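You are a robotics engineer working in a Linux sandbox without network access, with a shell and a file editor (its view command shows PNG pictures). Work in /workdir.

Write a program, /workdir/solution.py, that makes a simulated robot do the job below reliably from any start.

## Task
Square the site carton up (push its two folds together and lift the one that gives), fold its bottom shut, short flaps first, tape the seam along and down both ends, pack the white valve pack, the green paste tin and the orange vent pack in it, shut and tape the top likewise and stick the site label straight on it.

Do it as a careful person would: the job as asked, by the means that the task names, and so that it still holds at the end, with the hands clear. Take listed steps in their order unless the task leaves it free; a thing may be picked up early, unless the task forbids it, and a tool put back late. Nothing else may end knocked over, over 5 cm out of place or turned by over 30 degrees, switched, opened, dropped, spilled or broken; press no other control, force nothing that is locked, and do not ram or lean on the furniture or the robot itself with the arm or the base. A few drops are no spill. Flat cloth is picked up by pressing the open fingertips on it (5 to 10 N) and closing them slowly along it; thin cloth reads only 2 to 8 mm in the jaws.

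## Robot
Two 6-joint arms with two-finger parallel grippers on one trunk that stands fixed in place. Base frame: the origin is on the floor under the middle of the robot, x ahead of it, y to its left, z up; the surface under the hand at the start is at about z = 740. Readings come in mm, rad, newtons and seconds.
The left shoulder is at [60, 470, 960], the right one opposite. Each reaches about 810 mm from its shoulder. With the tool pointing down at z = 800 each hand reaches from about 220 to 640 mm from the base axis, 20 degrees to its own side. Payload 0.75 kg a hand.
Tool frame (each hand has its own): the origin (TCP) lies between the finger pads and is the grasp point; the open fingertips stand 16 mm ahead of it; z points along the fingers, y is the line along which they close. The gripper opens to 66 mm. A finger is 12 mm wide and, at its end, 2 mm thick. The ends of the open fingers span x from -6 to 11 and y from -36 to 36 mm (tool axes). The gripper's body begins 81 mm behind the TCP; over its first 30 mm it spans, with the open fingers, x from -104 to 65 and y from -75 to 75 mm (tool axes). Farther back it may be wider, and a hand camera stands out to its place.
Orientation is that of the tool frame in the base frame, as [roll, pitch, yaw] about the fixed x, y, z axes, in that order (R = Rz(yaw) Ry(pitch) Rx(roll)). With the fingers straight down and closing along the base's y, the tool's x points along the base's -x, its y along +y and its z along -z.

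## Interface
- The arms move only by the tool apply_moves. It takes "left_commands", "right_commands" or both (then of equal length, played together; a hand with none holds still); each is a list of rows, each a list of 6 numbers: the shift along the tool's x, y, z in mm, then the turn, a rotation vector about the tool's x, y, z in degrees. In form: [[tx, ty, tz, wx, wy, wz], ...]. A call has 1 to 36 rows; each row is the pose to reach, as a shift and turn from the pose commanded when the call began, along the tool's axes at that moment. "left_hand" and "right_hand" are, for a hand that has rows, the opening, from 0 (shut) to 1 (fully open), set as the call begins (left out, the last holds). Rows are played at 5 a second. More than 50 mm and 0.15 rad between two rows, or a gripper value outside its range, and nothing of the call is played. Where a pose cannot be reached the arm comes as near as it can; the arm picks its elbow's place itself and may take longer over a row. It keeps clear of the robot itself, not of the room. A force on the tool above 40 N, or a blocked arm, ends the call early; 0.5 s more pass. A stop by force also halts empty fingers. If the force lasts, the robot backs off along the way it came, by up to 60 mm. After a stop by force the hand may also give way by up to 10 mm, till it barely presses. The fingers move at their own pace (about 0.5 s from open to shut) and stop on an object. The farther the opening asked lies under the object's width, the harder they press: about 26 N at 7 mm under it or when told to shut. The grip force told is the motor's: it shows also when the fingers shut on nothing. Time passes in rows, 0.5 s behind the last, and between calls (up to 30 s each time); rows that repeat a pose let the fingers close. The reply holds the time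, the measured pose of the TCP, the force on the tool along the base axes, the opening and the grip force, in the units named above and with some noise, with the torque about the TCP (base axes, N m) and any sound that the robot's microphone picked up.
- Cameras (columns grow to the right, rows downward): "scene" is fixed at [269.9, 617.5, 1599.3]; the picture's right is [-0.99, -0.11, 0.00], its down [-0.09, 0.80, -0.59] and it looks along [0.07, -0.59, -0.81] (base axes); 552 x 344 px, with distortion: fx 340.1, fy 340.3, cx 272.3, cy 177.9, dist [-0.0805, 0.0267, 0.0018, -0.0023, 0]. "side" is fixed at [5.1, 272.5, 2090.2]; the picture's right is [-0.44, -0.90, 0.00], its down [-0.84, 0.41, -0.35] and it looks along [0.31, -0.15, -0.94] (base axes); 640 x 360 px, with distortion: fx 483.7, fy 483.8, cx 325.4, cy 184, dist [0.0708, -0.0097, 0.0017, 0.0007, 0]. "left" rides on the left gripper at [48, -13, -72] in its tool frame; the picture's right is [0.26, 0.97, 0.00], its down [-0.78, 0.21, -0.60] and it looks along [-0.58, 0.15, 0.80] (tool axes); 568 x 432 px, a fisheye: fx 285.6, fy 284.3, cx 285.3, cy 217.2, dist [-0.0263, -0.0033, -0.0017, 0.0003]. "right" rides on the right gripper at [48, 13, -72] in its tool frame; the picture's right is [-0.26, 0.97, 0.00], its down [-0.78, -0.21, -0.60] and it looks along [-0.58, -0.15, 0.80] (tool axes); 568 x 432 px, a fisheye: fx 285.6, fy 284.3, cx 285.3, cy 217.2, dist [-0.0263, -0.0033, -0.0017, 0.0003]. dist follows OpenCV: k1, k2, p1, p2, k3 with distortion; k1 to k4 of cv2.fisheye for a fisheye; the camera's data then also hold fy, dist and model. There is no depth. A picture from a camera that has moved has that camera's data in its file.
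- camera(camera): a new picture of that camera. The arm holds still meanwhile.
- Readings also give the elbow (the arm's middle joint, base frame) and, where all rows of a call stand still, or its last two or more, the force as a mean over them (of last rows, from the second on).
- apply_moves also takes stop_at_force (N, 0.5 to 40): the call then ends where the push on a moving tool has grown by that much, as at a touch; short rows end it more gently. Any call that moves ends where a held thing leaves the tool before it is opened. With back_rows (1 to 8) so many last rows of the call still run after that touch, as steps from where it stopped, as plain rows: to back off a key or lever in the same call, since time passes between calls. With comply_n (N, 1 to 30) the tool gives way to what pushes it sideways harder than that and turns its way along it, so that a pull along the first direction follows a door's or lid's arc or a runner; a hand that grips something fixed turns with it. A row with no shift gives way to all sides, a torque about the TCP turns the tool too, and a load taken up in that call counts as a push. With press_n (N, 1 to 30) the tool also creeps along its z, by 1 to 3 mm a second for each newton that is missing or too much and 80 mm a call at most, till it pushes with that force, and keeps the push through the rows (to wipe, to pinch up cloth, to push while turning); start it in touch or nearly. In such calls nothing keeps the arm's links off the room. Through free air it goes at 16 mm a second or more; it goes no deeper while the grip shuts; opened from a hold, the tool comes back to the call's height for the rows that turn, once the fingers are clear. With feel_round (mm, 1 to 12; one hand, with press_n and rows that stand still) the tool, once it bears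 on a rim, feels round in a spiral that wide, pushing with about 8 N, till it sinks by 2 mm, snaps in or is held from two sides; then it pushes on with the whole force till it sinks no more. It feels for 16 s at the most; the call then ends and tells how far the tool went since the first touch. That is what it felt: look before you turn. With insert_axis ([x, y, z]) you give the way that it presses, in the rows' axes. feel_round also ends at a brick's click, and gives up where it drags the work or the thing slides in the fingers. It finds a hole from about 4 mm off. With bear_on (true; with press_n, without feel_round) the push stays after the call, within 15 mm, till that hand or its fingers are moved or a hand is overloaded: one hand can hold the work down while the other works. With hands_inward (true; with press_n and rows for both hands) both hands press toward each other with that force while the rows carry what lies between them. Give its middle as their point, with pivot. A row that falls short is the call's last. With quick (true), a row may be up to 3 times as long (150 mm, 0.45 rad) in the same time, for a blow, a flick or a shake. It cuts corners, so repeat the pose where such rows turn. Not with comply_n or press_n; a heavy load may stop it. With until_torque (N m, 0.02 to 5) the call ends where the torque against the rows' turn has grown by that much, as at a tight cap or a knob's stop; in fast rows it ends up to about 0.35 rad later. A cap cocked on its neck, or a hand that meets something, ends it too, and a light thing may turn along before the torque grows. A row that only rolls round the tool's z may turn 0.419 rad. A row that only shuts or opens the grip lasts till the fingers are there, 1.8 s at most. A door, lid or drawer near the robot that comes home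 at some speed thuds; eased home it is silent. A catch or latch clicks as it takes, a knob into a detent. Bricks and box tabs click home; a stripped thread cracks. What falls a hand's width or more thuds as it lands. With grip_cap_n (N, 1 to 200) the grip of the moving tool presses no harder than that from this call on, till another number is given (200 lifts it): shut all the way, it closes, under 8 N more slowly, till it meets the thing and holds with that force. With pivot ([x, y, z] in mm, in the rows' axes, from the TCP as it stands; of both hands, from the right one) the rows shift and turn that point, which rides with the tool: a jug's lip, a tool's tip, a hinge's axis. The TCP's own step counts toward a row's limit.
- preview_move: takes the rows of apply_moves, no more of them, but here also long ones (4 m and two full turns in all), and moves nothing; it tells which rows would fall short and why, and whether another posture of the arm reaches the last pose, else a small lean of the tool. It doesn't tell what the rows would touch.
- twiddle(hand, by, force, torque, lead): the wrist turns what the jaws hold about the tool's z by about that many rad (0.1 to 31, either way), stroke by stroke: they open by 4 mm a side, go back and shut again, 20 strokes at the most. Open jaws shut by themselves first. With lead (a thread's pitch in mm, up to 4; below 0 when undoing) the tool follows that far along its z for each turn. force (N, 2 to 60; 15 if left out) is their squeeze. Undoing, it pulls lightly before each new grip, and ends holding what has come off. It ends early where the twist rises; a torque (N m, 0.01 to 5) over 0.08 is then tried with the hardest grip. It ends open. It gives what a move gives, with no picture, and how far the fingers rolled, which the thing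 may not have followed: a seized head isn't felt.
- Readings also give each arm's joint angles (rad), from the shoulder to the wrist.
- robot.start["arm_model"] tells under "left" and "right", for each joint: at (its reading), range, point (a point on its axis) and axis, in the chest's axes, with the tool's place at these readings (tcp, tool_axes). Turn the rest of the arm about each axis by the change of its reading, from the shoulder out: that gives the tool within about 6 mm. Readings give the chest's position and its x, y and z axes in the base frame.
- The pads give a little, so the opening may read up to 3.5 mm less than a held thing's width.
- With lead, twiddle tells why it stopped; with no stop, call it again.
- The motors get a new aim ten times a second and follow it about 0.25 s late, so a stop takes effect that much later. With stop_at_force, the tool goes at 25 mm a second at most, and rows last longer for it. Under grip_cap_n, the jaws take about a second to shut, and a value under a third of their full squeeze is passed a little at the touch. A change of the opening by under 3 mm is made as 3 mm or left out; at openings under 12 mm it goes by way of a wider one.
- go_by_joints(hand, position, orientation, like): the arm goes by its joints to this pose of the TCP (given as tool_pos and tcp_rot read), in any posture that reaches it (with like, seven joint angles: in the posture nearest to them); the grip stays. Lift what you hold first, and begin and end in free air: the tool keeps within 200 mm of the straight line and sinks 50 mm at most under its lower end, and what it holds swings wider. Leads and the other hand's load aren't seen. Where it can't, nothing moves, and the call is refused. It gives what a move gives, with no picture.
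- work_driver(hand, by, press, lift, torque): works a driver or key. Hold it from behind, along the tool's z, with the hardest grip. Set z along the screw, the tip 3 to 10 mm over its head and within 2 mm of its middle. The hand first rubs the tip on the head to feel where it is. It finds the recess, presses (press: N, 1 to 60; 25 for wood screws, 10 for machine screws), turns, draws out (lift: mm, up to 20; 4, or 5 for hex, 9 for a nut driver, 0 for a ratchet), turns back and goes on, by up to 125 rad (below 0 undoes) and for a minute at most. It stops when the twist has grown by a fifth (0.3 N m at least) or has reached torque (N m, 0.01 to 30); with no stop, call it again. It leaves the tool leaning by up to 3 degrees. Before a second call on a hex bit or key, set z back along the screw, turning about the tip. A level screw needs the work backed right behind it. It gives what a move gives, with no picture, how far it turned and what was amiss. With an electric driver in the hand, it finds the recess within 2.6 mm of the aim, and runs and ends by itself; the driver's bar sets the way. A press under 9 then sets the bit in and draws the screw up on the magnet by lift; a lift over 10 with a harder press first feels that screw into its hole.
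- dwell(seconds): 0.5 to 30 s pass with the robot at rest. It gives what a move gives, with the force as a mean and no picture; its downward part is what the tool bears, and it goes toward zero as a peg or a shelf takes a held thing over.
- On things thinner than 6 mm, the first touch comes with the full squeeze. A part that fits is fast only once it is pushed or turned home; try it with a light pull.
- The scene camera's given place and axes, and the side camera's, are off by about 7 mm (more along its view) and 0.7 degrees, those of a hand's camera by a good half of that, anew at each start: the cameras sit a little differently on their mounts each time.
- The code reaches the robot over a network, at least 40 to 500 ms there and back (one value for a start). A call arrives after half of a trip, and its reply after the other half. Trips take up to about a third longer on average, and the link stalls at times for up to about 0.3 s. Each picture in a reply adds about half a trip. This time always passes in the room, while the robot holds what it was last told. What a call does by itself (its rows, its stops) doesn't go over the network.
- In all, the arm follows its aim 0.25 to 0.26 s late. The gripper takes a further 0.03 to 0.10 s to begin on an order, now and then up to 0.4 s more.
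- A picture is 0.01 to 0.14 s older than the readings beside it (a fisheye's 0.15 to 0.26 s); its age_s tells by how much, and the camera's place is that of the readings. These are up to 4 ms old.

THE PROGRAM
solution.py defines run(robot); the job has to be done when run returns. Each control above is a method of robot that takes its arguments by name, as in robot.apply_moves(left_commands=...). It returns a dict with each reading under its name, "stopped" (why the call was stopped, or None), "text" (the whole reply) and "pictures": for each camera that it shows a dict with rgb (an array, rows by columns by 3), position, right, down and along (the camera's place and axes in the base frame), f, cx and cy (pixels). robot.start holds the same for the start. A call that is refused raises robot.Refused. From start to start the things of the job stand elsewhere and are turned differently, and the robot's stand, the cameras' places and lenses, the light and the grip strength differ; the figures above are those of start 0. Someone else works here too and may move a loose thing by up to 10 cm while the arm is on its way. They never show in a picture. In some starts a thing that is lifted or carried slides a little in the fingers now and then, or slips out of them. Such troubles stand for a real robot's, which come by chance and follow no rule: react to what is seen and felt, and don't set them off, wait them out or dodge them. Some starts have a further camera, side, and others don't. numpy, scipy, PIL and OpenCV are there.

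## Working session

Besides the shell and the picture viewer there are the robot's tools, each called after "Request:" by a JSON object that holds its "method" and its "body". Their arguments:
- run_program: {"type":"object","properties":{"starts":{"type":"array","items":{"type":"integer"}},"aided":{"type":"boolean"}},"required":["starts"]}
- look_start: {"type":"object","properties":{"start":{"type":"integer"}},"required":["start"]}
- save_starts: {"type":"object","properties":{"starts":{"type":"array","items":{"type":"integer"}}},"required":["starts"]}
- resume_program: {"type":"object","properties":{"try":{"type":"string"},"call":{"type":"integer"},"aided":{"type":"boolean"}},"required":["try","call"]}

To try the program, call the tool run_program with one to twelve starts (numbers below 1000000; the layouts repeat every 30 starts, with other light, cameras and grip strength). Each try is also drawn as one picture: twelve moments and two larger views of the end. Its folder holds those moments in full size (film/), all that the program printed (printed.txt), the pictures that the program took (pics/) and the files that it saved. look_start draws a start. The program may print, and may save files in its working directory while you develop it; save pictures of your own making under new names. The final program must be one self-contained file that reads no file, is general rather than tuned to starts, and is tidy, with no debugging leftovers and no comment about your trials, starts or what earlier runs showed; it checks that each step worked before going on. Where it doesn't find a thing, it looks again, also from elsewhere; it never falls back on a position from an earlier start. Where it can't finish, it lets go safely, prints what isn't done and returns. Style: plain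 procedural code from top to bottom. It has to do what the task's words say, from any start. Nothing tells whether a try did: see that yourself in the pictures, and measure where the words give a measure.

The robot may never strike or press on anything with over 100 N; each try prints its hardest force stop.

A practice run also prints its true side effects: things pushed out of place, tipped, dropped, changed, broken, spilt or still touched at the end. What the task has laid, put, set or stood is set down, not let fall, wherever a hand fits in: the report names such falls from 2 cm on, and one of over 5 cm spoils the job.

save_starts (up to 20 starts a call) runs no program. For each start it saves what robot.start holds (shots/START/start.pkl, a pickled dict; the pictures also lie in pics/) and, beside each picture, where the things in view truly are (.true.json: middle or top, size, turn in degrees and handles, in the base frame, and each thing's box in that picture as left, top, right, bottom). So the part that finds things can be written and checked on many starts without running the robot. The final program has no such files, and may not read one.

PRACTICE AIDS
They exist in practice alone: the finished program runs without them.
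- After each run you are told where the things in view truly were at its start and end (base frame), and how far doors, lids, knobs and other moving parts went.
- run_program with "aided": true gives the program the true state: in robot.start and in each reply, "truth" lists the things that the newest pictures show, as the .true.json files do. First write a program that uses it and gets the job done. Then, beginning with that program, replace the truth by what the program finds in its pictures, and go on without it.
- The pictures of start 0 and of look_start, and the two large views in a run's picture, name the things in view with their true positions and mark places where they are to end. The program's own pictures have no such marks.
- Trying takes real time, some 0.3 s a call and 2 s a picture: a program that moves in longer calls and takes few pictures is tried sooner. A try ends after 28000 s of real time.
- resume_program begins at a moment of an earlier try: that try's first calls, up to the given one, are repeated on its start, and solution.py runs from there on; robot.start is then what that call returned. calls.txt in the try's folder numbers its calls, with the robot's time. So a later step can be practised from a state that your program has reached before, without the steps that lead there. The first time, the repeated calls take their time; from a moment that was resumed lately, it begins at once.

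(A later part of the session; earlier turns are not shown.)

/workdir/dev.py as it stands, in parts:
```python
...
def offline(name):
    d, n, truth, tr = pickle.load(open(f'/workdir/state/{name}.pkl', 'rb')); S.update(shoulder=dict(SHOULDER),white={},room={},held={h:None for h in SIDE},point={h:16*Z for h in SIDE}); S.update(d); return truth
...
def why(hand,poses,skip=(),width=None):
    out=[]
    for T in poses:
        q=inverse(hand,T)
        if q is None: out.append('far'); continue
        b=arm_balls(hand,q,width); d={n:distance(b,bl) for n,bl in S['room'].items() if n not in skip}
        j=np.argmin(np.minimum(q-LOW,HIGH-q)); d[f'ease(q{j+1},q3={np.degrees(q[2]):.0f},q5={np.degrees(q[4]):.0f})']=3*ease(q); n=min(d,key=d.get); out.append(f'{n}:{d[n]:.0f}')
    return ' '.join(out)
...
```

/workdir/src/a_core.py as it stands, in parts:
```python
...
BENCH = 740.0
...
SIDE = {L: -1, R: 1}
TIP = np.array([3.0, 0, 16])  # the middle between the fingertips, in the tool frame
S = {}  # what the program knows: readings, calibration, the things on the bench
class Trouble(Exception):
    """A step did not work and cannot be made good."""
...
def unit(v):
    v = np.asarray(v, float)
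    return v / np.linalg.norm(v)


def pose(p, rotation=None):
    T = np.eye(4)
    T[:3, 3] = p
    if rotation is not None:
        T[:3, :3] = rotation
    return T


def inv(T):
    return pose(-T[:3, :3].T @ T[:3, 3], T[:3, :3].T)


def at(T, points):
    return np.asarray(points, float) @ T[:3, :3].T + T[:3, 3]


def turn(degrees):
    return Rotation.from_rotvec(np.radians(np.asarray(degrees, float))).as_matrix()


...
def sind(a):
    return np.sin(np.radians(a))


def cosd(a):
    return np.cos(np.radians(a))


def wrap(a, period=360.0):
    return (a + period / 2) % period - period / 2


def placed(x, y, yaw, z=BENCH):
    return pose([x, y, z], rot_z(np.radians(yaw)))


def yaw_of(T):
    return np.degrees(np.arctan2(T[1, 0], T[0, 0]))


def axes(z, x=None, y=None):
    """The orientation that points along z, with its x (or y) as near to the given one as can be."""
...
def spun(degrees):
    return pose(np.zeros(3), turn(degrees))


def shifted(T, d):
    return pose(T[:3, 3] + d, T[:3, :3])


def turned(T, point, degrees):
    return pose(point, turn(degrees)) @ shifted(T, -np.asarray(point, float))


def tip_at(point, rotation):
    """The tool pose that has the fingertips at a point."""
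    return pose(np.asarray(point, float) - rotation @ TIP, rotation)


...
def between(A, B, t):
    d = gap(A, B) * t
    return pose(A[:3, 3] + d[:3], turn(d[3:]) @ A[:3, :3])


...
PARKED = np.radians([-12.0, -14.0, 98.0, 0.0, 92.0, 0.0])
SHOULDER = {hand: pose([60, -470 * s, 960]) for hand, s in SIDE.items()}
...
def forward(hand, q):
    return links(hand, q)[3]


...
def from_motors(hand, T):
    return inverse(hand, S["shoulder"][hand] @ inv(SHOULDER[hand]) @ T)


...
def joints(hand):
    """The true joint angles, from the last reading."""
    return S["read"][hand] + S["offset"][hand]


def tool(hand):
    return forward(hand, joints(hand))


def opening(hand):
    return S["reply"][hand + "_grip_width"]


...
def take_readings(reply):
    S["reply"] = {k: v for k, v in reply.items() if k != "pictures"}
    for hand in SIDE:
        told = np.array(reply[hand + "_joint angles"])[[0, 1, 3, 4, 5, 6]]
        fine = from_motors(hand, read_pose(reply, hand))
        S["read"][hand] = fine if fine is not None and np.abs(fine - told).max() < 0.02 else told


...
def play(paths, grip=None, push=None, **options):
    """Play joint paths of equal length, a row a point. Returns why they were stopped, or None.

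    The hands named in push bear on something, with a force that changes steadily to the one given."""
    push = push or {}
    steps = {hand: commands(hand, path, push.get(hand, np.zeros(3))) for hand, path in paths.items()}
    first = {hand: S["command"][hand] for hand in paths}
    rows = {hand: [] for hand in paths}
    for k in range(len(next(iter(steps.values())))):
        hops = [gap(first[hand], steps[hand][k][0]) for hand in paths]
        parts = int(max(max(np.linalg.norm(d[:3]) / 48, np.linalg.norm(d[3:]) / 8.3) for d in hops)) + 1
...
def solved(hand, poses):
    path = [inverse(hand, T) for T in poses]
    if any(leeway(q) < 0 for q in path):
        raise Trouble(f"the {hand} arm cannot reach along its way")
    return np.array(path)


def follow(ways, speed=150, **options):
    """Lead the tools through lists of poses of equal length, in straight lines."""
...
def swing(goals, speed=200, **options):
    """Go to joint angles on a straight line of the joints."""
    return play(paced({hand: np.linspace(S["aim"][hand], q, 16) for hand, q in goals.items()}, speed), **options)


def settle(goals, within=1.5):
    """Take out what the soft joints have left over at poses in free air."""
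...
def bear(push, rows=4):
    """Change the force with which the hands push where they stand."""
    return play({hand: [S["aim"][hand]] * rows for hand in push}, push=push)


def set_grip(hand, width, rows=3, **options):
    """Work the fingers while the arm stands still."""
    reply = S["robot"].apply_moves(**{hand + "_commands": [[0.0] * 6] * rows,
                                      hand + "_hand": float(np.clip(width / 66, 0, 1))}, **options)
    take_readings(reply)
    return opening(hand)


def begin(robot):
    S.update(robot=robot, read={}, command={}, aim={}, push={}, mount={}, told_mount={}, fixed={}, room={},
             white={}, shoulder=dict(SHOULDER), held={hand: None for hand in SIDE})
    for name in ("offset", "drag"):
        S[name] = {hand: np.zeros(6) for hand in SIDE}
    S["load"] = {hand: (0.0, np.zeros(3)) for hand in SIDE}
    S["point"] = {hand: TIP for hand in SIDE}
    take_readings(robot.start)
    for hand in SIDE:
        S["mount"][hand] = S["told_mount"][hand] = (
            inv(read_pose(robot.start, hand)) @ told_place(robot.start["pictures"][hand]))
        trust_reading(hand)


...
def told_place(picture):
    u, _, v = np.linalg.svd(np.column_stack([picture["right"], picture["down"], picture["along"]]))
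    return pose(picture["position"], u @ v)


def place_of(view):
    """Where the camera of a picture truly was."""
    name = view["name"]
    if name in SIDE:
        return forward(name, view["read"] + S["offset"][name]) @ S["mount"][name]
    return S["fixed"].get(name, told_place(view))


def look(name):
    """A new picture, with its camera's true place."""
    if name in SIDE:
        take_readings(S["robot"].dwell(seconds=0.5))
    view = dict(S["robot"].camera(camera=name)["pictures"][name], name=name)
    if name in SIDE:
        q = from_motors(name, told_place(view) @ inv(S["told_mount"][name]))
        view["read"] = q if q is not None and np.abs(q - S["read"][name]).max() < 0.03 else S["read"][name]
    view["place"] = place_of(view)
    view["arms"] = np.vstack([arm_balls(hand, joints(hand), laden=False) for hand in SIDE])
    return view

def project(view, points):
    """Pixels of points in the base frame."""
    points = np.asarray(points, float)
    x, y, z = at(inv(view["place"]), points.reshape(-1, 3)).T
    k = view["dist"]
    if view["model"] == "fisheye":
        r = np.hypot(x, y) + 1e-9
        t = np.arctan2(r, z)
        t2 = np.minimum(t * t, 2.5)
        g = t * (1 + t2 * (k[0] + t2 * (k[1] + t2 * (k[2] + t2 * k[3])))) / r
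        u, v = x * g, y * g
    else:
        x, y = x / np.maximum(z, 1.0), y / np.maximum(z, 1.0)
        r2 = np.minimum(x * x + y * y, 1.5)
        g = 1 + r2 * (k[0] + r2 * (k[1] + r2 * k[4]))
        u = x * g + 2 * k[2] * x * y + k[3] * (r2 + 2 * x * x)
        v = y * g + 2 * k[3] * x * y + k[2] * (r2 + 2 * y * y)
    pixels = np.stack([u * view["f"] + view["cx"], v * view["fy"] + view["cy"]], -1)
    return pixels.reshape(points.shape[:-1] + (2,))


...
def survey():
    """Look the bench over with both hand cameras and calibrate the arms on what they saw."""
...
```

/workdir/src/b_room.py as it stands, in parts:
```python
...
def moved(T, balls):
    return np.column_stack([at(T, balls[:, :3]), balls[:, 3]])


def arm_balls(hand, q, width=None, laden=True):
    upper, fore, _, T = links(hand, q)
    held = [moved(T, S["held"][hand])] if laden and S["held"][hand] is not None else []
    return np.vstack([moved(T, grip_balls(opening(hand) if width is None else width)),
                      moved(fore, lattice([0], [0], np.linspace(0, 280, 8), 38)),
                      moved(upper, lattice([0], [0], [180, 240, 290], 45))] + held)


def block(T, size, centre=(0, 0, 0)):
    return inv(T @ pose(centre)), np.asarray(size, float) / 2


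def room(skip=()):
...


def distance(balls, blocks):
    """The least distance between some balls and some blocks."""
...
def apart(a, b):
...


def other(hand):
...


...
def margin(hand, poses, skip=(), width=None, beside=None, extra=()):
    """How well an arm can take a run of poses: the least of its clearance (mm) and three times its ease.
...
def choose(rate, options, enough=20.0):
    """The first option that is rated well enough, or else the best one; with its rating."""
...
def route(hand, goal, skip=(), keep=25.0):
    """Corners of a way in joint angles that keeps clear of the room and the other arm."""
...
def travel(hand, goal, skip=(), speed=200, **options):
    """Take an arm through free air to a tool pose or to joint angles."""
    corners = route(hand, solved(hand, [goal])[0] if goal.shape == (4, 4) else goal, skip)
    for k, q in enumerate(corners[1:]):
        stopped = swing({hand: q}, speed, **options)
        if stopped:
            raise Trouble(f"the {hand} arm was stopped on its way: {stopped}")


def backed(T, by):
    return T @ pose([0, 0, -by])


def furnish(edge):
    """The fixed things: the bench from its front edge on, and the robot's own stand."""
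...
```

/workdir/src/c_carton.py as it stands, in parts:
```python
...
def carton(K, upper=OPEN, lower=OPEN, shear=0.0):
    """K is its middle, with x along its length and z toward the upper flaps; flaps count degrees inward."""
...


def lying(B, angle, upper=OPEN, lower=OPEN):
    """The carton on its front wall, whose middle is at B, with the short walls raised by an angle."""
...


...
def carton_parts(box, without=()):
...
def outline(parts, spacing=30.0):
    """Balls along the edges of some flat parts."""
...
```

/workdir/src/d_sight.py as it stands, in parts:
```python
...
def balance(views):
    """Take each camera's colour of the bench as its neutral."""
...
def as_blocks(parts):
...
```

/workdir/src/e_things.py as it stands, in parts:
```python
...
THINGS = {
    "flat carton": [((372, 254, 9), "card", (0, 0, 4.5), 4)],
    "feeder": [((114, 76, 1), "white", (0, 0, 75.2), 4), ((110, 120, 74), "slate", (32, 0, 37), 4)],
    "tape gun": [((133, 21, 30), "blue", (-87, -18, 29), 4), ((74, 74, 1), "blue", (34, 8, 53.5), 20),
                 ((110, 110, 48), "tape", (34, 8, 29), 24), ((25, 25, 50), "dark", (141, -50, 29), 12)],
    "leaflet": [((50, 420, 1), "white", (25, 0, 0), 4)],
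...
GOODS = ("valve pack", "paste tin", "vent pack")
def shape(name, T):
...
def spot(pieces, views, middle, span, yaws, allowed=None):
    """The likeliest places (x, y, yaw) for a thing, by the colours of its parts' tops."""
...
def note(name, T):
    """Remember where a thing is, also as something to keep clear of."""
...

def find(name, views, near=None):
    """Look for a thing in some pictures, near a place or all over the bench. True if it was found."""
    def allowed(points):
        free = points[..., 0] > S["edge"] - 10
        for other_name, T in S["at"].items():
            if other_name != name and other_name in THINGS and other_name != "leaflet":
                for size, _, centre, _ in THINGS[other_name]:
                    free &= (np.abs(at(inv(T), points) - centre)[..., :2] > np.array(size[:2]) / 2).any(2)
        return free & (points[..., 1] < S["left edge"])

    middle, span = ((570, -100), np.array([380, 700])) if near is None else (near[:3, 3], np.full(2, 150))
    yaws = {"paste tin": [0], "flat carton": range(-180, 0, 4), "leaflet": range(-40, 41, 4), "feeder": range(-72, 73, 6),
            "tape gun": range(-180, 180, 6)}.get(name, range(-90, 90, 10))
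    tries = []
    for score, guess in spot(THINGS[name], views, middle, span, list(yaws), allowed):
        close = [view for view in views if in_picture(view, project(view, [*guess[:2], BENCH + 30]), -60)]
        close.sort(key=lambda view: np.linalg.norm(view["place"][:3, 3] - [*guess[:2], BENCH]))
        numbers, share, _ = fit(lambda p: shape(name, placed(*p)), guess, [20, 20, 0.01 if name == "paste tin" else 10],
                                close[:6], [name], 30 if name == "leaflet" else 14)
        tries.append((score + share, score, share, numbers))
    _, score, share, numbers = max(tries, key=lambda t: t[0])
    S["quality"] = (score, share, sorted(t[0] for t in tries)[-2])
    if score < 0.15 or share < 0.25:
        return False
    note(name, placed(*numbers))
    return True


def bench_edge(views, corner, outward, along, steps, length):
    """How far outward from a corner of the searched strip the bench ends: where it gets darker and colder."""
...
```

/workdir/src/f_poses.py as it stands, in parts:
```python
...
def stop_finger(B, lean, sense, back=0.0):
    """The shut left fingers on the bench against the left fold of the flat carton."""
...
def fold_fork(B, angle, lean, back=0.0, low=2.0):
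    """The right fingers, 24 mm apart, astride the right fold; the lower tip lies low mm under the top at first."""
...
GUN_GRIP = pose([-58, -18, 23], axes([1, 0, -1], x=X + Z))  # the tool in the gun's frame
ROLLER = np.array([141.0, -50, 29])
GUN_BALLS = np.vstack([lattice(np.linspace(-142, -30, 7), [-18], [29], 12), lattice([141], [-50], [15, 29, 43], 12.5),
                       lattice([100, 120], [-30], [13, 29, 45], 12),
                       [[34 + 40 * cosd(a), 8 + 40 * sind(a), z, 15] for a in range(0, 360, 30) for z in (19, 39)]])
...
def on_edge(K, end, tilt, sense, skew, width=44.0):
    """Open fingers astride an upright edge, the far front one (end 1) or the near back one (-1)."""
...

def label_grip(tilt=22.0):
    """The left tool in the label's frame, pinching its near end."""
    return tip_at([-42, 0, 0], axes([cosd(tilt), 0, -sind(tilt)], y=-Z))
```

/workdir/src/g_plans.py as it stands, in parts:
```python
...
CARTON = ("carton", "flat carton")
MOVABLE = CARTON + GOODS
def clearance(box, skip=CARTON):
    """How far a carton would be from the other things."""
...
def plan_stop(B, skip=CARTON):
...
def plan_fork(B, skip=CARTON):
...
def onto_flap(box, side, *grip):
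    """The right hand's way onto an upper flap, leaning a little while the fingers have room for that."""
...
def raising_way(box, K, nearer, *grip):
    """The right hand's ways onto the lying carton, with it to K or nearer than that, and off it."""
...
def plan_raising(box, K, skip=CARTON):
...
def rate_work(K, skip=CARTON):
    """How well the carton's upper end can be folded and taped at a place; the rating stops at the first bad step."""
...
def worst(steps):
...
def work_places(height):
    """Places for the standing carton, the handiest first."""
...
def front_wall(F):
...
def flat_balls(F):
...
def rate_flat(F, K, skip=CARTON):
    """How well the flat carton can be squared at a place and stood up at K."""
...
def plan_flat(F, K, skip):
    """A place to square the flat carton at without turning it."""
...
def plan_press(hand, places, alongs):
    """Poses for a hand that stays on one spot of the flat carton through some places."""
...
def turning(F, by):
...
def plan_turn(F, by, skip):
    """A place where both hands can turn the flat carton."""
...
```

```bash
cd /workdir && cat >> src/f_poses.py <<'E'


def size_of(name):
    return THINGS[name][0][0]


def good_grip(name, heading, lean, packing=False):
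    """The tool in a good's frame, with the fingertips 15 mm down its sides; for packing, toward its far end."""
    along = lean / 4 + packing * {"valve pack": 17, "paste tin": -3, "vent pack": 3}[name]
    return spun(heading * Z) @ tip_at([along, 0, size_of(name)[2] - 15], axes([sind(lean), 0, -cosd(lean)], x=-X))


def headings(name):
    return range(0, 360, 30) if name == "paste tin" else (0, 180)


def stowing(K, name, middle=0.0):
    """The packing hand's ways into the carton and out again: it enters in the middle and leans toward an end."""
    end, grip = {"valve pack": -1, "paste tin": 1, "vent pack": 0}[name], good_grip(name, 0, 25, True)

    def hand(x, y, rise, tilt):
        foot = [x + (99 + size_of(name)[2] / 2) * sind(tilt), y - grip[0, 3],
                8 - HEIGHT / 2 + rise + size_of(name)[1] / 2 * abs(sind(tilt))]
        return K @ pose(foot, turn(-tilt * Y) @ turn(90 * Z)) @ grip

    inward = [hand(middle, 18, 185, 0), hand(middle, 20, 110, 0), hand(middle, 30, 48, 0),
              hand(16 * end, 30, 30, 22 * end), hand(16 * end, 30, 5, 22 * end)]
    return inward, [hand(16 * end, 30, 35, 22 * end), hand(middle, 30, 60, 0), hand(middle, 30, 185, 0)]


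def laying(K, x, height):
    """The left hand with the label's near end at x over the carton's top."""
    return K @ pose([x + 42, 32, HEIGHT / 2 + height]) @ label_grip()
E
cat >> src/g_plans.py <<'E'


DIAGONAL = unit([LENGTH, -WIDTH, 0])


def flipping(K, spin, x, y):
    """The carton's poses as it is lifted, rolled over about its diagonal above (x, y) and set down there."""
    high = placed(np.clip(x, 390, 425), y, yaw_of(K) + spin, 985)
    rolls = [turned(high, at(high, -20 * Z), a * high[:3, :3] @ DIAGONAL) for a in (0, 45, 90, 135, 180)]
    down = pose([x, y, BENCH + HEIGHT / 2], rolls[-1][:3, :3])
    return [K, shifted(K, 40 * Z)] + rolls + [shifted(down, 45 * Z), down]


def plan_edge(hand, poses, skip=CARTON):
    """A hand's way onto an edge of the carton, round with it and off it."""
    def way(tilt, sense, skew):
        held = [on_edge(K, SIDE[hand], tilt * share, sense, skew)
                for K, share in zip(poses, (1, 1, 0.7, 0.35, 0, -0.35, -0.7, -1, -1))]
        return [backed(held[0], 50)] + held + [backed(held[-1], 50)]

    rating, option = choose(lambda *o: margin(hand, way(*o), skip, 44), product((35, 25), (-1, 1), (0, -12, 12)))
    return rating, way(*option)


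def upright(K):
    """The same carton's frame with z up and x pointing away from the robot's left."""
    K = K @ spun(180 * X) if K[2, 2] < 0 else K
    return K @ spun(180 * Z) if abs(wrap(yaw_of(K) + 45)) > 90 else K


def plan_flip(K, skip=CARTON):
    def rate(*option):
        poses = flipping(K, *option)
        return worst((lambda: min(clearance(carton(W, SHUT), skip) for W in poses[1:]) - 5,
                      lambda: plan_edge(R, poses, skip)[0], lambda: plan_edge(L, poses, skip)[0],
                      lambda: plan_shift(carton(upright(poses[-1])), placed(*K[:2, 3], -36, BENCH + HEIGHT / 2), skip)[0]))

    options = product((-10, 0, -20, 10), max(400, S["edge"] + 95) + np.array([0, -15, 15]), (-130, -100, -160, -190))
    return choose(rate, sorted(options, key=lambda o: abs(o[0] + 10) + abs(o[2] + 130) / 3))


def plan_shift(box, K, skip=CARTON):
    """The right hand's ways onto a long flap, with the standing carton to K, and off it."""
    def way(side, *grip):
        entry = onto_flap(box, side, *grip)
        carry = [shifted(between(box["K"], K, t), rise * Z) for t, rise in ((0, 6), (0.33, 6), (0.67, 6), (1, 6), (1, 0))]
        return entry, [W @ inv(box["K"]) @ entry[-1] for W in carry], onto_flap(dict(box, K=K), side, *grip)[-2::-1]

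    rating, option = choose(lambda *o: margin(R, sum(way(*o), []), skip, 36), product((FRONT, BACK), (0,), (10, 0), (1, -1)))
    return rating, way(*option)


def label_picking(tilt=22.0):
    grip = S["at"]["feeder"] @ pose(75 * Z)
    return [grip @ pose(d) @ label_grip(tilt) for d in ([-40, 0, 0], [0, 0, 0], [-40, 0, 6], [-45, 0, 90])]


def rate_packing(K, skip=CARTON):
    """How well the carton can be packed, shut and labelled at a place."""
    shut = as_blocks(carton_parts(carton(K, SHUT, SHUT)))
    return worst((lambda: margin(L, label_picking(), (*skip, "feeder"), 24, extra=shut),
                  lambda: margin(L, [laying(K, -28, 60), laying(K, -44, 6), laying(K, -100, 30)], skip, 7),
                  lambda: min(margin(R, stowing(K, name)[0], skip, 50) for name in GOODS),
                  lambda: rate_work(K, skip)))
E
cat > /tmp/e.py <<'E'
import sys; sys.path.insert(0,'/workdir')
from dev import *
def load(n):
    offline(f'cal{n}'); S.update(pickle.load(open(f'/workdir/data/found{n}.pkl','rb')))
sk=MOVABLE
for n in map(int,sys.argv[1:]):
    load(n); t0=time.time()
    m,(K,)=choose(lambda K:rate_work(K,MOVABLE),work_places(STILTS))
    m2,o=plan_flip(K,sk); t1=time.time()
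    m3,(K2,)=choose(lambda K:rate_packing(K,MOVABLE),work_places(HEIGHT/2))
    print(n,'work %.0f'%m,K[:2,3].round(),round(yaw_of(K)),'flip %.0f'%m2,np.round(o),'pack %.0f'%m3,K2[:2,3].round(),round(yaw_of(K2)),'label',why(L,label_picking(),sk,24) if m3<15 else '','%.0fs %.0fs'%(t1-t0,time.time()-t1),flush=True)
E
(timeout 560 python /tmp/e.py $(seq 0 14) > /tmp/f0 &  timeout 560 python /tmp/e.py $(seq 15 29) > /tmp/f1; wait); cat /tmp/f0 /tmp/f1 | sed 's/\. / /g; s/\.\]/]/g; s/  */ /g'
```

```text
0 work 28 [ 395 -155] -36 flip 21 [ -10 400 -130] pack -59 [ 395 -155] -36 label ease(q4,q3=150,q5=66):-9 ease(q4,q3=142,q5=59):-9 ease(q4,q3=150,q5=65):-8 ease(q4,q3=152,q5=43):-6 0s 0s
1 work 28 [ 395 -155] -36 flip 27 [ -10 400 -130] pack 21 [ 410 -155] -42 label 0s 1s
2 work 28 [ 395 -155] -36 flip 32 [ -10 400 -130] pack 10 [ 410 -185] -36 label ease(q2,q3=49,q5=84):10 feeder:6 ease(q2,q3=50,q5=84):13 ease(q6,q3=51,q5=87):38 0s 2s
3 work 30 [ 395 -140] -36 flip 20 [ -10 385 -100] pack 21 [ 410 -140] -42 label 0s 1s
4 work 27 [ 395 -155] -36 flip 26 [ -10 400 -130] pack 21 [ 410 -155] -42 label 0s 1s
5 work 28 [ 395 -155] -36 flip 32 [ -10 400 -130] pack 21 [ 410 -155] -42 label 0s 1s
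6 work 22 [ 418 -155] -36 flip 23 [ -10 400 -130] pack 17 [ 402 -200] -42 label 0s 1s
7 work 28 [ 395 -155] -36 flip 26 [ -10 400 -130] pack 21 [ 410 -155] -42 label 0s 1s
8 work 32 [ 466 -155] -36 flip 37 [ -10 436 -130] pack 25 [ 466 -155] -36 label 0s 0s
9 work 45 [ 420 -155] -36 flip 24 [ -10 385 -130] pack 16 [ 406 -200] -42 label 0s 1s
10 work 20 [ 420 -155] -36 flip 25 [ -10 400 -130] pack 23 [ 420 -155] -42 label 0s 0s
11 work 25 [ 395 -155] -36 flip 27 [ -10 400 -130] pack 21 [ 410 -155] -42 label 0s 1s
12 work 26 [ 414 -155] -36 flip 28 [ -10 400 -130] pack 22 [ 414 -155] -42 label 0s 0s
13 work 21 [ 418 -155] -36 flip 21 [ -10 400 -130] pack 22 [ 418 -155] -42 label 0s 0s
14 work 28 [ 395 -155] -36 flip 31 [ -10 400 -130] pack 21 [ 410 -155] -42 label 0s 1s
15 work 29 [ 395 -155] -36 flip 26 [ -10 400 -130] pack 21 [ 410 -155] -42 label 0s 1s
16 work 29 [ 395 -155] -36 flip 32 [ -10 400 -130] pack 21 [ 410 -155] -42 label 0s 1s
17 work 45 [ 420 -155] -36 flip 32 [ -10 400 -130] pack 23 [ 420 -155] -42 label 0s 0s
18 work 26 [ 395 -155] -36 flip 22 [ -10 400 -130] pack 21 [ 410 -155] -42 label 0s 1s
19 work 26 [ 395 -155] -36 flip 28 [ -10 400 -130] pack 21 [ 410 -155] -42 label 0s 1s
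20 work 23 [ 418 -155] -36 flip 31 [ -10 400 -130] pack 22 [ 418 -155] -42 label 0s 0s
21 work 28 [ 414 -170] -36 flip 30 [ -10 385 -190] pack 21 [ 430 -185] -36 label 0s 0s
22 work 23 [ 418 -155] -36 flip 21 [ -10 400 -130] pack 22 [ 418 -155] -42 label 0s 0s
23 work 28 [ 468 -155] -36 flip 37 [ -10 438 -130] pack 25 [ 468 -155] -36 label 0s 0s
24 work 27 [ 412 -155] -36 flip 27 [ -10 400 -130] pack 22 [ 412 -155] -42 label 0s 0s
25 work 23 [ 414 -155] -36 flip 30 [ -10 400 -130] pack 22 [ 414 -155] -42 label 0s 0s
26 work 26 [ 395 -155] -36 flip 29 [ -10 400 -130] pack 21 [ 410 -170] -42 label 0s 1s
27 work 45 [ 420 -155] -36 flip 31 [ -10 400 -130] pack 23 [ 420 -155] -42 label 0s 0s
28 work 29 [ 395 -155] -36 flip 29 [ -10 400 -130] pack 21 [ 410 -155] -42 label 0s 1s
29 work 25 [ 395 -155] -36 flip 21 [ -10 400 -130] pack 21 [ 410 -155] -42 label 0s 1s
```

```bash
cd /workdir && python - <<'E'
s=open('/workdir/src/f_poses.py').read()
a=s.index('def label_grip'); b=s.index('def size_of')
s=s[:a]+'''def label_grip(skew):
    """The left tool in the label's frame, pinching its near end."""
    return tip_at([-42, 0, 0], axes([cosd(22), 0, -sind(22)], y=-Z) @ turn(skew * Y))


'''+s[b:]
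s=s.replace("def laying(K, x, height):","def laying(K, x, height, skew):").replace("@ label_grip()","@ label_grip(skew)")
open('/workdir/src/f_poses.py','w').write(s)
s=open('/workdir/src/g_plans.py').read()
a=s.index('def label_picking')
s=s[:a]+'''def peeling(skew):
    """The left hand's way to the label on the feeder and off with it."""
    return [S["at"]["feeder"] @ pose(d) @ label_grip(skew) for d in ([-40, 0, 75], [0, 0, 75], [-40, 0, 81], [-45, 0, 165])]


def plan_label(K, skip=CARTON):
    shut = as_blocks(carton_parts(carton(K, SHUT, SHUT)))
    return choose(lambda skew: min(margin(L, peeling(skew), (*skip, "feeder"), 24, extra=shut),
                                   margin(L, [laying(K, *step, skew) for step in ((-28, 60), (-44, 6), (-100, 30))], skip, 7)),
                  product((0, 14, -14, 28, -28)))


def rate_packing(K, skip=CARTON):
    """How well the carton can be packed, shut and labelled at a place."""
    return worst((lambda: plan_label(K, skip)[0], lambda: min(margin(R, stowing(K, name)[0], skip, 50) for name in GOODS),
                  lambda: rate_work(K, skip)))
'''
open('/workdir/src/g_plans.py','w').write(s)
E
sed -i "s/'label',why(L,label_picking(),sk,24) if m3<15 else ''/'label',plan_label(K2,sk)[1]/; s/    m2,o=plan_flip(K,sk); t1/    m2,o=0,0; t1/" /tmp/e.py
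(timeout 560 python /tmp/e.py $(seq 0 14) > /tmp/f0 &  timeout 560 python /tmp/e.py $(seq 15 29) > /tmp/f1; wait); cat /tmp/f0 /tmp/f1 | sed 's/\. / /g; s/\.\]/]/g; s/  */ /g; s/work.*pack//' | cut -d' ' -f1-10 | paste - - -
```

```text
0  21 [ 410 -155] -42 label (-14,) 0s	1  21 [ 410 -155] -42 label (0,) 0s	2  21 [ 410 -170] -42 label (28,) 0s
3  21 [ 410 -140] -42 label (0,) 0s	4  21 [ 410 -155] -42 label (0,) 0s	5  21 [ 410 -155] -42 label (0,) 0s
6  22 [ 432 -170] -36 label (28,) 0s	7  21 [ 410 -155] -42 label (0,) 0s	8  25 [ 466 -155] -36 label (0,) 0s
9  23 [ 436 -170] -36 label (28,) 0s	10  23 [ 420 -155] -42 label (0,) 0s	11  21 [ 410 -155] -42 label (0,) 0s
12  22 [ 414 -155] -42 label (0,) 0s	13  22 [ 418 -155] -42 label (0,) 0s	14  21 [ 410 -155] -42 label (0,) 0s
15  21 [ 410 -155] -42 label (0,) 0s	16  21 [ 410 -155] -42 label (0,) 0s	17  23 [ 420 -155] -42 label (0,) 0s
18  21 [ 410 -155] -42 label (0,) 0s	19  21 [ 410 -155] -42 label (0,) 0s	20  22 [ 418 -155] -42 label (0,) 0s
21  20 [ 430 -170] -36 label (28,) 0s	22  22 [ 418 -155] -42 label (0,) 0s	23  25 [ 468 -155] -36 label (0,) 0s
24  22 [ 412 -155] -42 label (0,) 0s	25  22 [ 414 -155] -42 label (0,) 0s	26  21 [ 410 -155] -42 label (28,) 0s
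27  23 [ 420 -155] -42 label (0,) 0s	28  21 [ 410 -155] -42 label (0,) 0s	29  21 [ 410 -155] -42 label (0,) 0s
```

```bash
cd /workdir
python - <<'E'
s=open('/workdir/src/a_core.py').read()
s=s.replace('''    """Play joint paths of equal length, a row a point. Returns why they were stopped, or None.
''','''    """Play joint paths of equal length, a row a point. True if they ended at a touch that was asked for.
''')
s=s.replace('''        if stopped:
            return stopped
    return None
''','''        if stopped and "stop_at_force" not in options:
            raise Trouble(stopped)
        if stopped:
            return True
    return False
''')
s=s.replace('''    S.update(robot=robot, read={}, command={}, aim={}, push={}, mount={}, told_mount={}, fixed={}, room={},
             white={}, shoulder=dict(SHOULDER), held={hand: None for hand in SIDE})
    for name in ("offset", "drag"):
        S[name] = {hand: np.zeros(6) for hand in SIDE}
    S["load"] = {hand: (0.0, np.zeros(3)) for hand in SIDE}
    S["point"] = {hand: TIP for hand in SIDE}
    take_readings(robot.start)
    for hand in SIDE:
''','''    S.update(robot=robot, shoulder=dict(SHOULDER))
    S.update({name: {} for name in ("read", "command", "aim", "push", "offset", "drag", "held", "load", "point",
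                                    "mount", "told_mount", "white", "at", "room")})
    take_readings(robot.start)
    for hand in SIDE:
        S["offset"][hand] = S["drag"][hand] = np.zeros(6)
        carry(hand)
''')
s=s.replace('''def begin(robot):''','''def carry(hand, balls=None, weight=0.0, centre=TIP, point=TIP):
    """Note what a hand holds, in its tool frame: its shape, its weight (N) and centre, and the point it pushes with."""
    S["held"][hand], S["load"][hand], S["point"][hand] = balls, (weight, centre), point


def begin(robot):''')
a=s.index('def place_of'); b=s.index('def project')
s=s[:a]+'''def place_of(view):
    """Where the hand camera of a picture truly was."""
    hand = view["name"]
    return forward(hand, view["read"] + S["offset"][hand]) @ S["mount"][hand]


def look(hand):
    """A new picture of a hand's camera, with its true place."""
    take_readings(S["robot"].dwell(seconds=0.5))
    view = dict(S["robot"].camera(camera=hand)["pictures"][hand], name=hand)
    q = from_motors(hand, told_place(view) @ inv(S["told_mount"][hand]))
    view["read"] = q if q is not None and np.abs(q - S["read"][hand]).max() < 0.03 else S["read"][hand]
    view["place"] = place_of(view)
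    view["arms"] = np.vstack([arm_balls(arm, joints(arm), laden=False) for arm in SIDE])
    return view


'''+s[b:]
open('/workdir/src/a_core.py','w').write(s)
s=open('/workdir/src/b_room.py').read()
s=s.replace('''    for k, q in enumerate(corners[1:]):
        stopped = swing({hand: q}, speed, **options)
        if stopped:
            raise Trouble(f"the {hand} arm was stopped on its way: {stopped}")
''','''    for q in corners[1:]:
        swing({hand: q}, speed, **options)
''')
s=s.replace('''    corners = route(hand, solved(hand, [goal])[0] if goal.shape == (4, 4) else goal, skip)
''','''    goal, idle = solved(hand, [goal])[0] if goal.shape == (4, 4) else goal, other(hand)
    if apart(arm_balls(hand, goal), arm_balls(idle, S["aim"][idle])) < 45 and opening(idle) > 60 and not S["push"][idle].any():
        travel(idle, PARKED)
    corners = route(hand, goal, skip)
''')
open('/workdir/src/b_room.py','w').write(s)
E
cat > src/h_look.py <<'E'


# ---------------------------------------------------------------- looking again

def vantage(hand, target, away, bearing=0.0):
    """A tool pose from which a hand's camera sees a point past the fingers; the bearing counts from the arm's own."""
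    radial = np.degrees(np.arctan2(*(target - SHOULDER[hand][:3, 3])[1::-1]))
    beside = arm_balls(other(hand), S["aim"][other(hand)])

    def stand(farther, aside, slope, roll):
        heading = radial + bearing + aside
        way = np.array([cosd(slope) * cosd(heading), cosd(slope) * sind(heading), -sind(slope)])
        rotation = axes(way, x=-Z) @ turn(roll * Z) @ turn(17 * Y)
        return pose(target - way * (away + farther) - rotation @ S["mount"][hand][:3, 3], rotation)

    rating, option = choose(lambda *o: margin(hand, [stand(*o)], beside=beside),
                            product((0, 60, 130), (0, 20, -20, 40, -40), (55, 45, 65, 35), (0, 50, -50)), 35)
    return stand(*option) if rating > 10 else None


def peer(hand, target, away=380.0, bearing=0.0):
    """A list with one picture of a point, or an empty one if the hand cannot get a sight of it."""
    T = vantage(hand, np.asarray(target, float), away, bearing)
    if T is None:
        return []
    travel(hand, T, grip={hand: 66})
    return [look(hand)]


def see(name, hands=(L, R)):
    """Find a thing anew, near where it last was: first from close by, then from farther off and from other sides."""
    for away, bearing in ((300, 0), (420, 35), (480, -35)):
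        target = at(S["at"][name], 30 * Z)
        views = [view for hand in hands for view in peer(hand, target, away + 100 * (name == "flat carton"), bearing)]
        if views and find(name, views, S["at"][name], 150 if away < 450 else 300):
            return S["at"][name]
    raise Trouble(f"the {name} was not found again")


def still_there(name, hand):
    """Whether a last look from close by shows a thing where it was seen; small differences are taken over."""
    T = S["at"][name]
    numbers, share, _ = fit(lambda p: shape(name, placed(*p)), [*T[:2, 3], yaw_of(T)],
                            [5, 5, 0.01 if name == "paste tin" else 3], [look(hand)], [name], 8, 8)
    if share < 0.35 or np.hypot(*(numbers[:2] - T[:2, 3])) > 12:
        return False
    note(name, placed(*numbers))
    return True


def note_carton(box):
    S["carton"], S["room"]["carton"] = box, as_blocks(carton_parts(box))
    return box


def fit_carton(box, views, play_mm=15.0, flaps=(10, 10, 10, 10)):
    """Fit the carton to some pictures, where it may have moved by some mm and its upper flaps by some degrees."""
    K = box["K"]

    def varied(p):
        shear = box["shear"] + p[4]
        sink = 75 * (cosd(shear) - cosd(box["shear"])) * (K[2, 2] < 0.5)
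        return carton(shifted(turned(K, K[:3, 3], p[3] * Z), p[:3] + sink * Z), box["upper"] + p[5:9], box["lower"] + p[9:], shear)

    loose = np.where(box["lower"] < 60, 6.0, 0.01)
    spread = [play_mm, play_mm, 1.0, play_mm / 2, 8.0 if loose.min() > 1 else 0.01, *np.maximum(flaps, 0.01), *loose]
    numbers, share, _ = fit(lambda p: carton_parts(varied(p)), np.zeros(13), spread, views, CARTON, play_mm)
    return varied(numbers), share


def sweep_for_carton(box, views):
    """Fits of the carton that start from the likeliest places around where it last was."""
    K, lies = box["K"], box["K"][2, 2] < 0.5
    size = (LENGTH, 2 * STILTS) if lies else (LENGTH, WIDTH)
    top = WIDTH if lies else K[2, 3] - BENCH + 50
    slices = [((*size, 1), "card", (0, 0, z), 4) for z in (5, top / 2, top)]
    places = spot(slices, views, K[:3, 3], np.full(2, 170), list(yaw_of(K) + np.arange(-88, 89, 8)))
    return [fit_carton(dict(box, K=shifted(turned(K, K[:3, 3], (yaw - yaw_of(K)) * Z), np.r_[x, y, K[2, 3]] - K[:3, 3])), views, 30)
            for _, (x, y, yaw) in places]


def see_carton(box, moving=(L, R), play_mm=15.0, flaps=(10, 10, 10, 10)):
    """Look at the carton, which should be about as given. The hands that are not moving look from where they are."""
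    note_carton(box)
    for bearing in (0, 30, -30):
        views = [view for hand in SIDE for view in (peer(hand, box["K"][:3, 3], 400, bearing * SIDE[hand])
                                                    if hand in moving else [look(hand)])]
        tries = [fit_carton(box, views, play_mm, flaps)]
        if tries[0][1] < 0.6 and len(moving) == 2:
            tries += sweep_for_carton(box, views)
        seen, share = max(tries, key=lambda t: t[1])
        if share > 0.45:
            return note_carton(seen)
    raise Trouble("the carton does not look as it should")
E
python - <<'E'
s=open('/workdir/src/e_things.py').read()
s=s.replace("def find(name, views, near=None):","def find(name, views, near=None, within=150):").replace("np.full(2, 150))","np.full(2, within))")
s+='''

def take_stock():
    """Survey the bench and find its edges and all things on it."""
    for _ in range(2):
        views = survey()
        balance(views)
        S["edge"] = 420 - bench_edge(views, (420, -550), -X, Y, 85, 900)
        S["left edge"] = 280 + bench_edge(views, (S["edge"] + 20, 280), Y, X, 130, 400)
        furnish(S["edge"])
        missing = [name for name in THINGS if not find(name, views)]
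        if not missing:
            return
    raise Trouble("not found on the bench: " + ", ".join(missing))
'''
open('/workdir/src/e_things.py','w').write(s)
E
cat > src/i_goods.py <<'E'


# ---------------------------------------------------------------- handling the goods and the gun

BENCH_LENGTH = 1300.0


def on_bench(balls, inset):
    x, y = balls[:, 0], balls[:, 1]
    return x.min() > S["edge"] + inset and S["left edge"] - BENCH_LENGTH + inset < y.min() and y.max() < S["left edge"] - inset


def good_balls(name, T):
    return outline(shape(name, T)[:1], 20)


def rate_grip(hand, name, T, grip):
    """How well a hand takes a good that stands at T."""
    return margin(hand, [backed(T @ grip, 60), T @ grip, shifted(T @ grip, 30 * Z)], ("bench", name), 66) + 6


def take_good(hand, name, grip):
    """Pick a good up, where it has just been seen. Returns the tool's pose in its frame."""
    travel(hand, backed(S["at"][name] @ grip, 60), grip={hand: 66})
    if not still_there(name, hand):
        raise Trouble(f"the {name} is no longer where it was")
    T = S["at"][name] @ grip
    follow({hand: [backed(T, 25), T]}, 50)
    settle({hand: T})
    if abs(set_grip(hand, 0, 8, grip_cap_n=10) - size_of(name)[1] + 1) > 5:
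        raise Trouble(f"the {name} was not caught squarely")
    taken = inv(S["at"][name]) @ tool(hand)
    taken = taken @ pose((inv(taken) @ grip)[1, 3] * Y)
    del S["room"][name]
    carry(hand, good_balls(name, inv(taken)), 1.0)
    S["in hand"] = (hand, name, taken)
    follow({hand: [shifted(T, 30 * Z)]}, 50)
    return taken


def check_hold():
    hand, name, _ = S["in hand"]
    if opening(hand) < 12:
        raise Trouble(f"the {name} has slipped out of the fingers")


def release(width=66):
    """Open the hand that holds a thing, which is then where the hand has brought it."""
    hand, name, taken = S.pop("in hand")
    T = tool(hand) @ inv(taken)
    set_grip(hand, width, grip_cap_n=200)
    carry(hand)
    note(name, placed(*T[:2, 3], yaw_of(T)))


def set_down(place, width=66):
    """Put the thing in the hand on the bench, and draw the hand back."""
    hand, _, taken = S["in hand"]
    T = place @ taken
    travel(hand, shifted(T, 30 * Z), speed=130)
    check_hold()
    follow({hand: [shifted(T, 8 * Z)]}, 50)
    follow({hand: [shifted(T, -1 * Z)]}, 20, push={hand: -1.5 * Z})
    release(width)
    follow({hand: [backed(T, 25), backed(T, 70)]}, 80)


def move_good(name, suits):
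    """Take a good to the nearest free place that suits. False if no hand can do so at present."""
    T, things = S["at"][name], room(("bench", "stand", name))
    grips = [(hand, good_grip(name, heading, lean)) for lean in (0, 20, 35, 50) for hand in (L, R) for heading in headings(name)]
    grips = [(rate_grip(hand, name, T, grip), hand, grip) for hand, grip in grips]
    grips = [(hand, grip) for rating, hand, grip in grips if rating > min(15, max(g[0] for g in grips) - 1) and rating > 3]
    spots = sorted(product(np.arange(S["edge"] + 45, 620, 20), range(-120, 560, 20)), key=lambda p: np.hypot(*(p - T[:2, 3])))
    for (x, y), spin in product(spots, (0, 30, -30, 60, -60, 90, -90)):
        place = placed(x, y, yaw_of(T) + spin)
        balls = good_balls(name, place)
        if on_bench(balls, 20) and distance(balls, things) > 30 and suits(place):
            rating, option = choose(lambda hand, grip: rate_grip(hand, name, place, grip), grips, 15)
            if rating >= 15:
                take_good(option[0], name, option[1])
                set_down(place)
                return True
    return False


def make_room(zones):
    """Move the goods that stand within some blocks out of them."""
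    def clear(name, T, by):
        return distance(good_balls(name, T), zones) > by

    while blocking := [name for name in GOODS if not clear(name, S["at"][name], 0)]:
        for name in blocking:
            see(name)
            if clear(name, S["at"][name], 0) or move_good(name, lambda T: clear(name, T, 15)):
                break
        else:
            raise Trouble("the goods cannot be moved out of the carton's way")


def take_gun(hands=(R,)):
    see("tape gun", hands)
    S.setdefault("gun home", S["at"]["tape gun"])
    travel(R, shifted(S["at"]["tape gun"] @ GUN_GRIP, 70 * Z), grip={R: 54})
    if not still_there("tape gun", R):
        raise Trouble("the tape gun is no longer where it was")
    T = S["at"]["tape gun"] @ GUN_GRIP
    follow({R: [shifted(T, 35 * Z), T]}, 50)
    settle({R: T}, 1)
    if abs(set_grip(R, 0, 5, grip_cap_n=200) - 22) > 4:
        raise Trouble("the tape gun's handle was missed")
    del S["room"]["tape gun"]
    hold_gun(GUN_GRIP)
    follow({R: [shifted(T, 45 * Z)]}, 40)


def hold_gun(taken):
    S["in hand"] = (R, "tape gun", taken)
    carry(R, moved(inv(taken), GUN_BALLS), 4.0, at(inv(taken), [15, -5, 29]), at(inv(taken), ROLLER))


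def see_held_gun(views):
    """Find how the gun lies in the jaws, which it turns in under its own weight."""
    check_hold()
    taken = S["in hand"][2]

    def varied(p):
        return shifted(turned(taken, taken[:3, 3], p[3:]), p[:3])

    numbers, share, _ = fit(lambda p: shape("tape gun", tool(R) @ inv(varied(p))), np.zeros(6), [5, 1.5, 3, 2, 6, 2.5],
                            views, (), 20, 8)
    if share > 0.3:
        hold_gun(varied(numbers))
    return share > 0.3


def lay_gun(place):
    hand, _, taken = S["in hand"]
    travel(R, shifted(place @ taken, 60 * Z), speed=120)
    see_held_gun([look(R)])
    set_down(place, 54)


def gun_aside(needs):
    """Lay the gun, for the time being, at the nearest place that lets something else be rated well."""
    G = see("tape gun", (R,))
    things = room(("bench", "stand", "tape gun"))

    def rate(dx, dy):
        T = shifted(G, [dx, dy, 0])
        note("tape gun", T)
        balls = moved(T, GUN_BALLS)
        return worst((lambda: 99 if on_bench(balls[7:], 25) and on_bench(balls, -20) else -99, lambda: distance(balls, things) - 10,
                      lambda: margin(R, [shifted(T @ GUN_GRIP, z * Z) for z in (0, 70)], ("bench", "tape gun"), 54), needs))

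    shifts = sorted(product(range(-90, 91, 30), range(-240, 1, 30)), key=lambda d: np.hypot(*d))
    _, (dx, dy) = choose(rate, shifts, 30)
    note("tape gun", G)
    if dx or dy:
        take_gun()
        lay_gun(shifted(G, [dx, dy, 0]))
E
cat > src/j_square.py <<'E'


# ---------------------------------------------------------------- squaring the carton and standing it up

def lean_on(hand, T, push):
    """Bring a hand down on something from just above, and press."""
    follow({hand: [T]}, 30, push={hand: 0 * Z})
    bear({hand: push})


def drag_flat(places, alongs):
    """Lead the flat carton through some places under the open fingertips of one hand or both."""
    ways = {hand: plan_press(hand, places, options)[1] for hand, options in alongs.items()}
    for hand, way in ways.items():
        travel(hand, shifted(way[0], 110 * Z), grip={hand: 66})
    if not still_there("flat carton", R):
        raise Trouble("the flat carton is no longer where it was")
    press = {hand: -8 * Z for hand in ways}
    follow({hand: [shifted(way[0], 12 * Z)] for hand, way in ways.items()}, 90)
    follow({hand: way[:1] for hand, way in ways.items()}, 30, push={hand: 0 * Z for hand in ways})
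    bear(press)
    follow({hand: way[1:] for hand, way in ways.items()}, 45, push=press)
    follow({hand: [shifted(way[-1], (way[-1] - tool(hand))[:3, 3] * [1, 1, 0])] for hand, way in ways.items()}, 30, push=press)
    for hand in ways:
        S["aim"][hand] = joints(hand)
    bear({hand: 0 * Z for hand in ways})
    follow({hand: [shifted(tool(hand), 50 * Z)] for hand in ways}, 70)
    note("flat carton", places[-1])


def plan_squaring(F, K, skip):
    """The flat carton's way to a place where it can be squared: slid there, or slid, turned and slid again."""
    rating, (G,) = plan_flat(F, K, skip)
    plans = [(rating + 4, [G])]
    for by in np.array([-70, -80, -60]) - yaw_of(F) if rating < 12 else ():
        first, (P,) = plan_turn(F, by, skip)
        Q = turning(P, by)[-1]
        second, (G,) = plan_flat(Q, K, skip)
        plans.append((min(first + 5, second), [P, Q, G]))
    return max(plans, key=lambda plan: plan[0])[1]


def prepare_squaring():
    """Clear the goods and the gun out of the way, and bring the flat carton to where it has room."""
    _, (K,) = choose(lambda K: rate_work(K, MOVABLE), work_places(STILTS))
    S["work"] = K
    for attempt in range(7):
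        F = see("flat carton")
        if rate_flat(F, K) > (12 if attempt < 4 else 4) and distance(np.vstack([good_balls(n, S["at"][n]) for n in GOODS]), [work_zone(K)]) > 0:
            return
        way = plan_squaring(F, K, (*MOVABLE, "tape gun"))
        swept = [between(a, b, t) for a, b in zip([F] + way, way) for t in (0.25, 0.5, 0.75, 1)]
        make_room([block(W, [410, 290, 400]) for W in swept] + [block(way[-1], [300, 280, 400], [-190, 0, 0]), work_zone(K)])
        gun_aside(lambda: min(distance(np.vstack([flat_balls(W) for W in swept]), S["room"]["tape gun"]) + 20 * (attempt > 0),
                              margin(R, [fold_fork(front_wall(way[-1]), 0, 0, 12)], [n for n in S["room"] if n != "tape gun"], 24) + 10))
        F = see("flat carton") if np.abs(S["at"]["flat carton"] - F).max() > 1 else F
        if len(way) > 1 and np.hypot(*(way[0] - F)[:2, 3]) < 20:
            drag_flat([between(F, way[1], t) for t in np.linspace(0, 1, 5)], {L: (-120, -150), R: (100,)})
        elif np.hypot(*(way[0] - F)[:2, 3]) > 3:
            drag_flat([F, way[0]], {R: (0, 40, 80)})
    raise Trouble("the flat carton could not be brought to a place with room to square it")


def work_zone(K):
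    return block(placed(K[0, 3] - 10, K[1, 3] + 15, 0), [420, 400, 400])


def square_up():
    """Push the two folds together, lift the one that gives and fold it over, so that it springs back square."""
    for low in (2.0, 4.0, 0.5, 3.0):
        B = front_wall(S["at"]["flat carton"])
        stop, (lean,) = plan_stop(B)[1], plan_fork(B)[1]
        travel(L, shifted(stop_finger(B, *stop, 14), 90 * Z), grip={L: 0})
        travel(R, shifted(fold_fork(B, 0, lean, 12), 90 * Z), grip={R: 24})
        if not still_there("flat carton", R):
            raise Trouble("the flat carton is no longer where it was")
        B = front_wall(S["at"]["flat carton"])
        along = B[:3, 0]
        ready = {L: shifted(stop_finger(B, *stop, 12), 1.5 * Z), R: fold_fork(B, 0, lean, 10, low)}
        follow({hand: [shifted(T, 20 * Z), T] for hand, T in ready.items()}, 70)
        settle(ready, 1)

        def squeeze(newtons):
            return {L: newtons * along, R: -newtons * along}

        def span():
            return (at(tool(R), TIP) - at(tool(L), TIP)) @ along

        follow({L: [stop_finger(B, *stop)], R: [fold_fork(B, 0, lean, 0, low)]}, 15, push=squeeze(0))
        bear(squeeze(6))
        flat_span = span()
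        follow({R: [shifted(fold_fork(B, 0, lean, -1, low), 30 * Z)]}, 25, push=squeeze(6))
        for newtons in (12, 18, 24):
            bear(squeeze(newtons))
            if flat_span - span() > 4:
                break
        else:
            bear(squeeze(5))
            follow({R: [fold_fork(B, 0, lean, 0, low)]}, 25, push=squeeze(5))
            bear(squeeze(0))
            follow({hand: [T, shifted(T, 60 * Z)] for hand, T in ready.items()}, 60)
            see("flat carton")
            continue
        bear(squeeze(5))
        del S["at"]["flat carton"], S["room"]["flat carton"]
        note_carton(lying(B, 90))
        follow({R: [fold_fork(B, a, lean, 0, low) for a in np.linspace(15, 45, 5)]}, 40, push=squeeze(2))
        follow({R: [fold_fork(B, a, lean) for a in np.linspace(50, 80, 5)]}, 40, push={L: along, R: -2 * along - 2 * Z})
        bear({R: -5 * Z - along})
        follow({L: [stop_finger(B, *stop, 14), shifted(stop_finger(B, *stop, 40), 110 * Z)]}, 80)
        travel(L, PARKED, grip={L: 66})
        fold_over(B, lean, 80, 140)
        return
    raise Trouble("neither fold of the flat carton gave")


def fold_over(B, lean, start, top):
    """With the right fingers astride the top edge, fold the tube over to an angle and let it come back."""
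    follow({R: [fold_fork(B, a, lean) for a in np.linspace(start, top, 8)[1:]]}, 40, push={R: -4 * Z})
    follow({R: [fold_fork(B, a, lean) for a in np.linspace(top, 90, 7)[1:]]}, 40, push={R: -3 * Z})
    follow({R: [backed(fold_fork(B, 90, lean), 80)]}, 50)


def stand_up():
    """Take the lying tube by its upper near flap and the wall behind that, and stand it with that end up."""
    box = see_carton(S["carton"], play_mm=20)
    if abs(box["shear"]) > 12:
        raise Trouble("the carton is not square")
    rating, option = plan_raising(box, S["work"])
    entry, carrying, leaving = raising_way(box, S["work"], *option)
    carry_carton(box, entry, carrying, leaving)


def carry_carton(box, entry, carrying, leaving):
    travel(R, entry[0], grip={R: 36})
    settle({R: entry[0]})
    follow({R: entry[1:]}, 50)
    if not 1.2 < set_grip(R, 0, 4, grip_cap_n=200) < 7:
        raise Trouble("the carton's flap was missed")
    follow({R: carrying[:-1]}, 90)
    follow({R: carrying[-1:]}, 25, push={R: -1.5 * Z})
    set_grip(R, 30)
    note_carton(dict(box, K=carrying[-1] @ inv(entry[-1]) @ box["K"]))
    follow({R: leaving}, 70)


def place_carton(K, within=14.0):
    """See that the standing carton is at K, and take it there by a long flap if it is not."""
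    for _ in range(3):
        box = see_carton(S["carton"])
        if np.hypot(*(box["K"] - K)[:2, 3]) < within and abs(wrap(yaw_of(box["K"]) - yaw_of(K))) < within / 2.5:
            return box
        carry_carton(box, *plan_shift(box, K)[1])
    raise Trouble("the carton could not be put in place")
E
```

```text
(no output)
```

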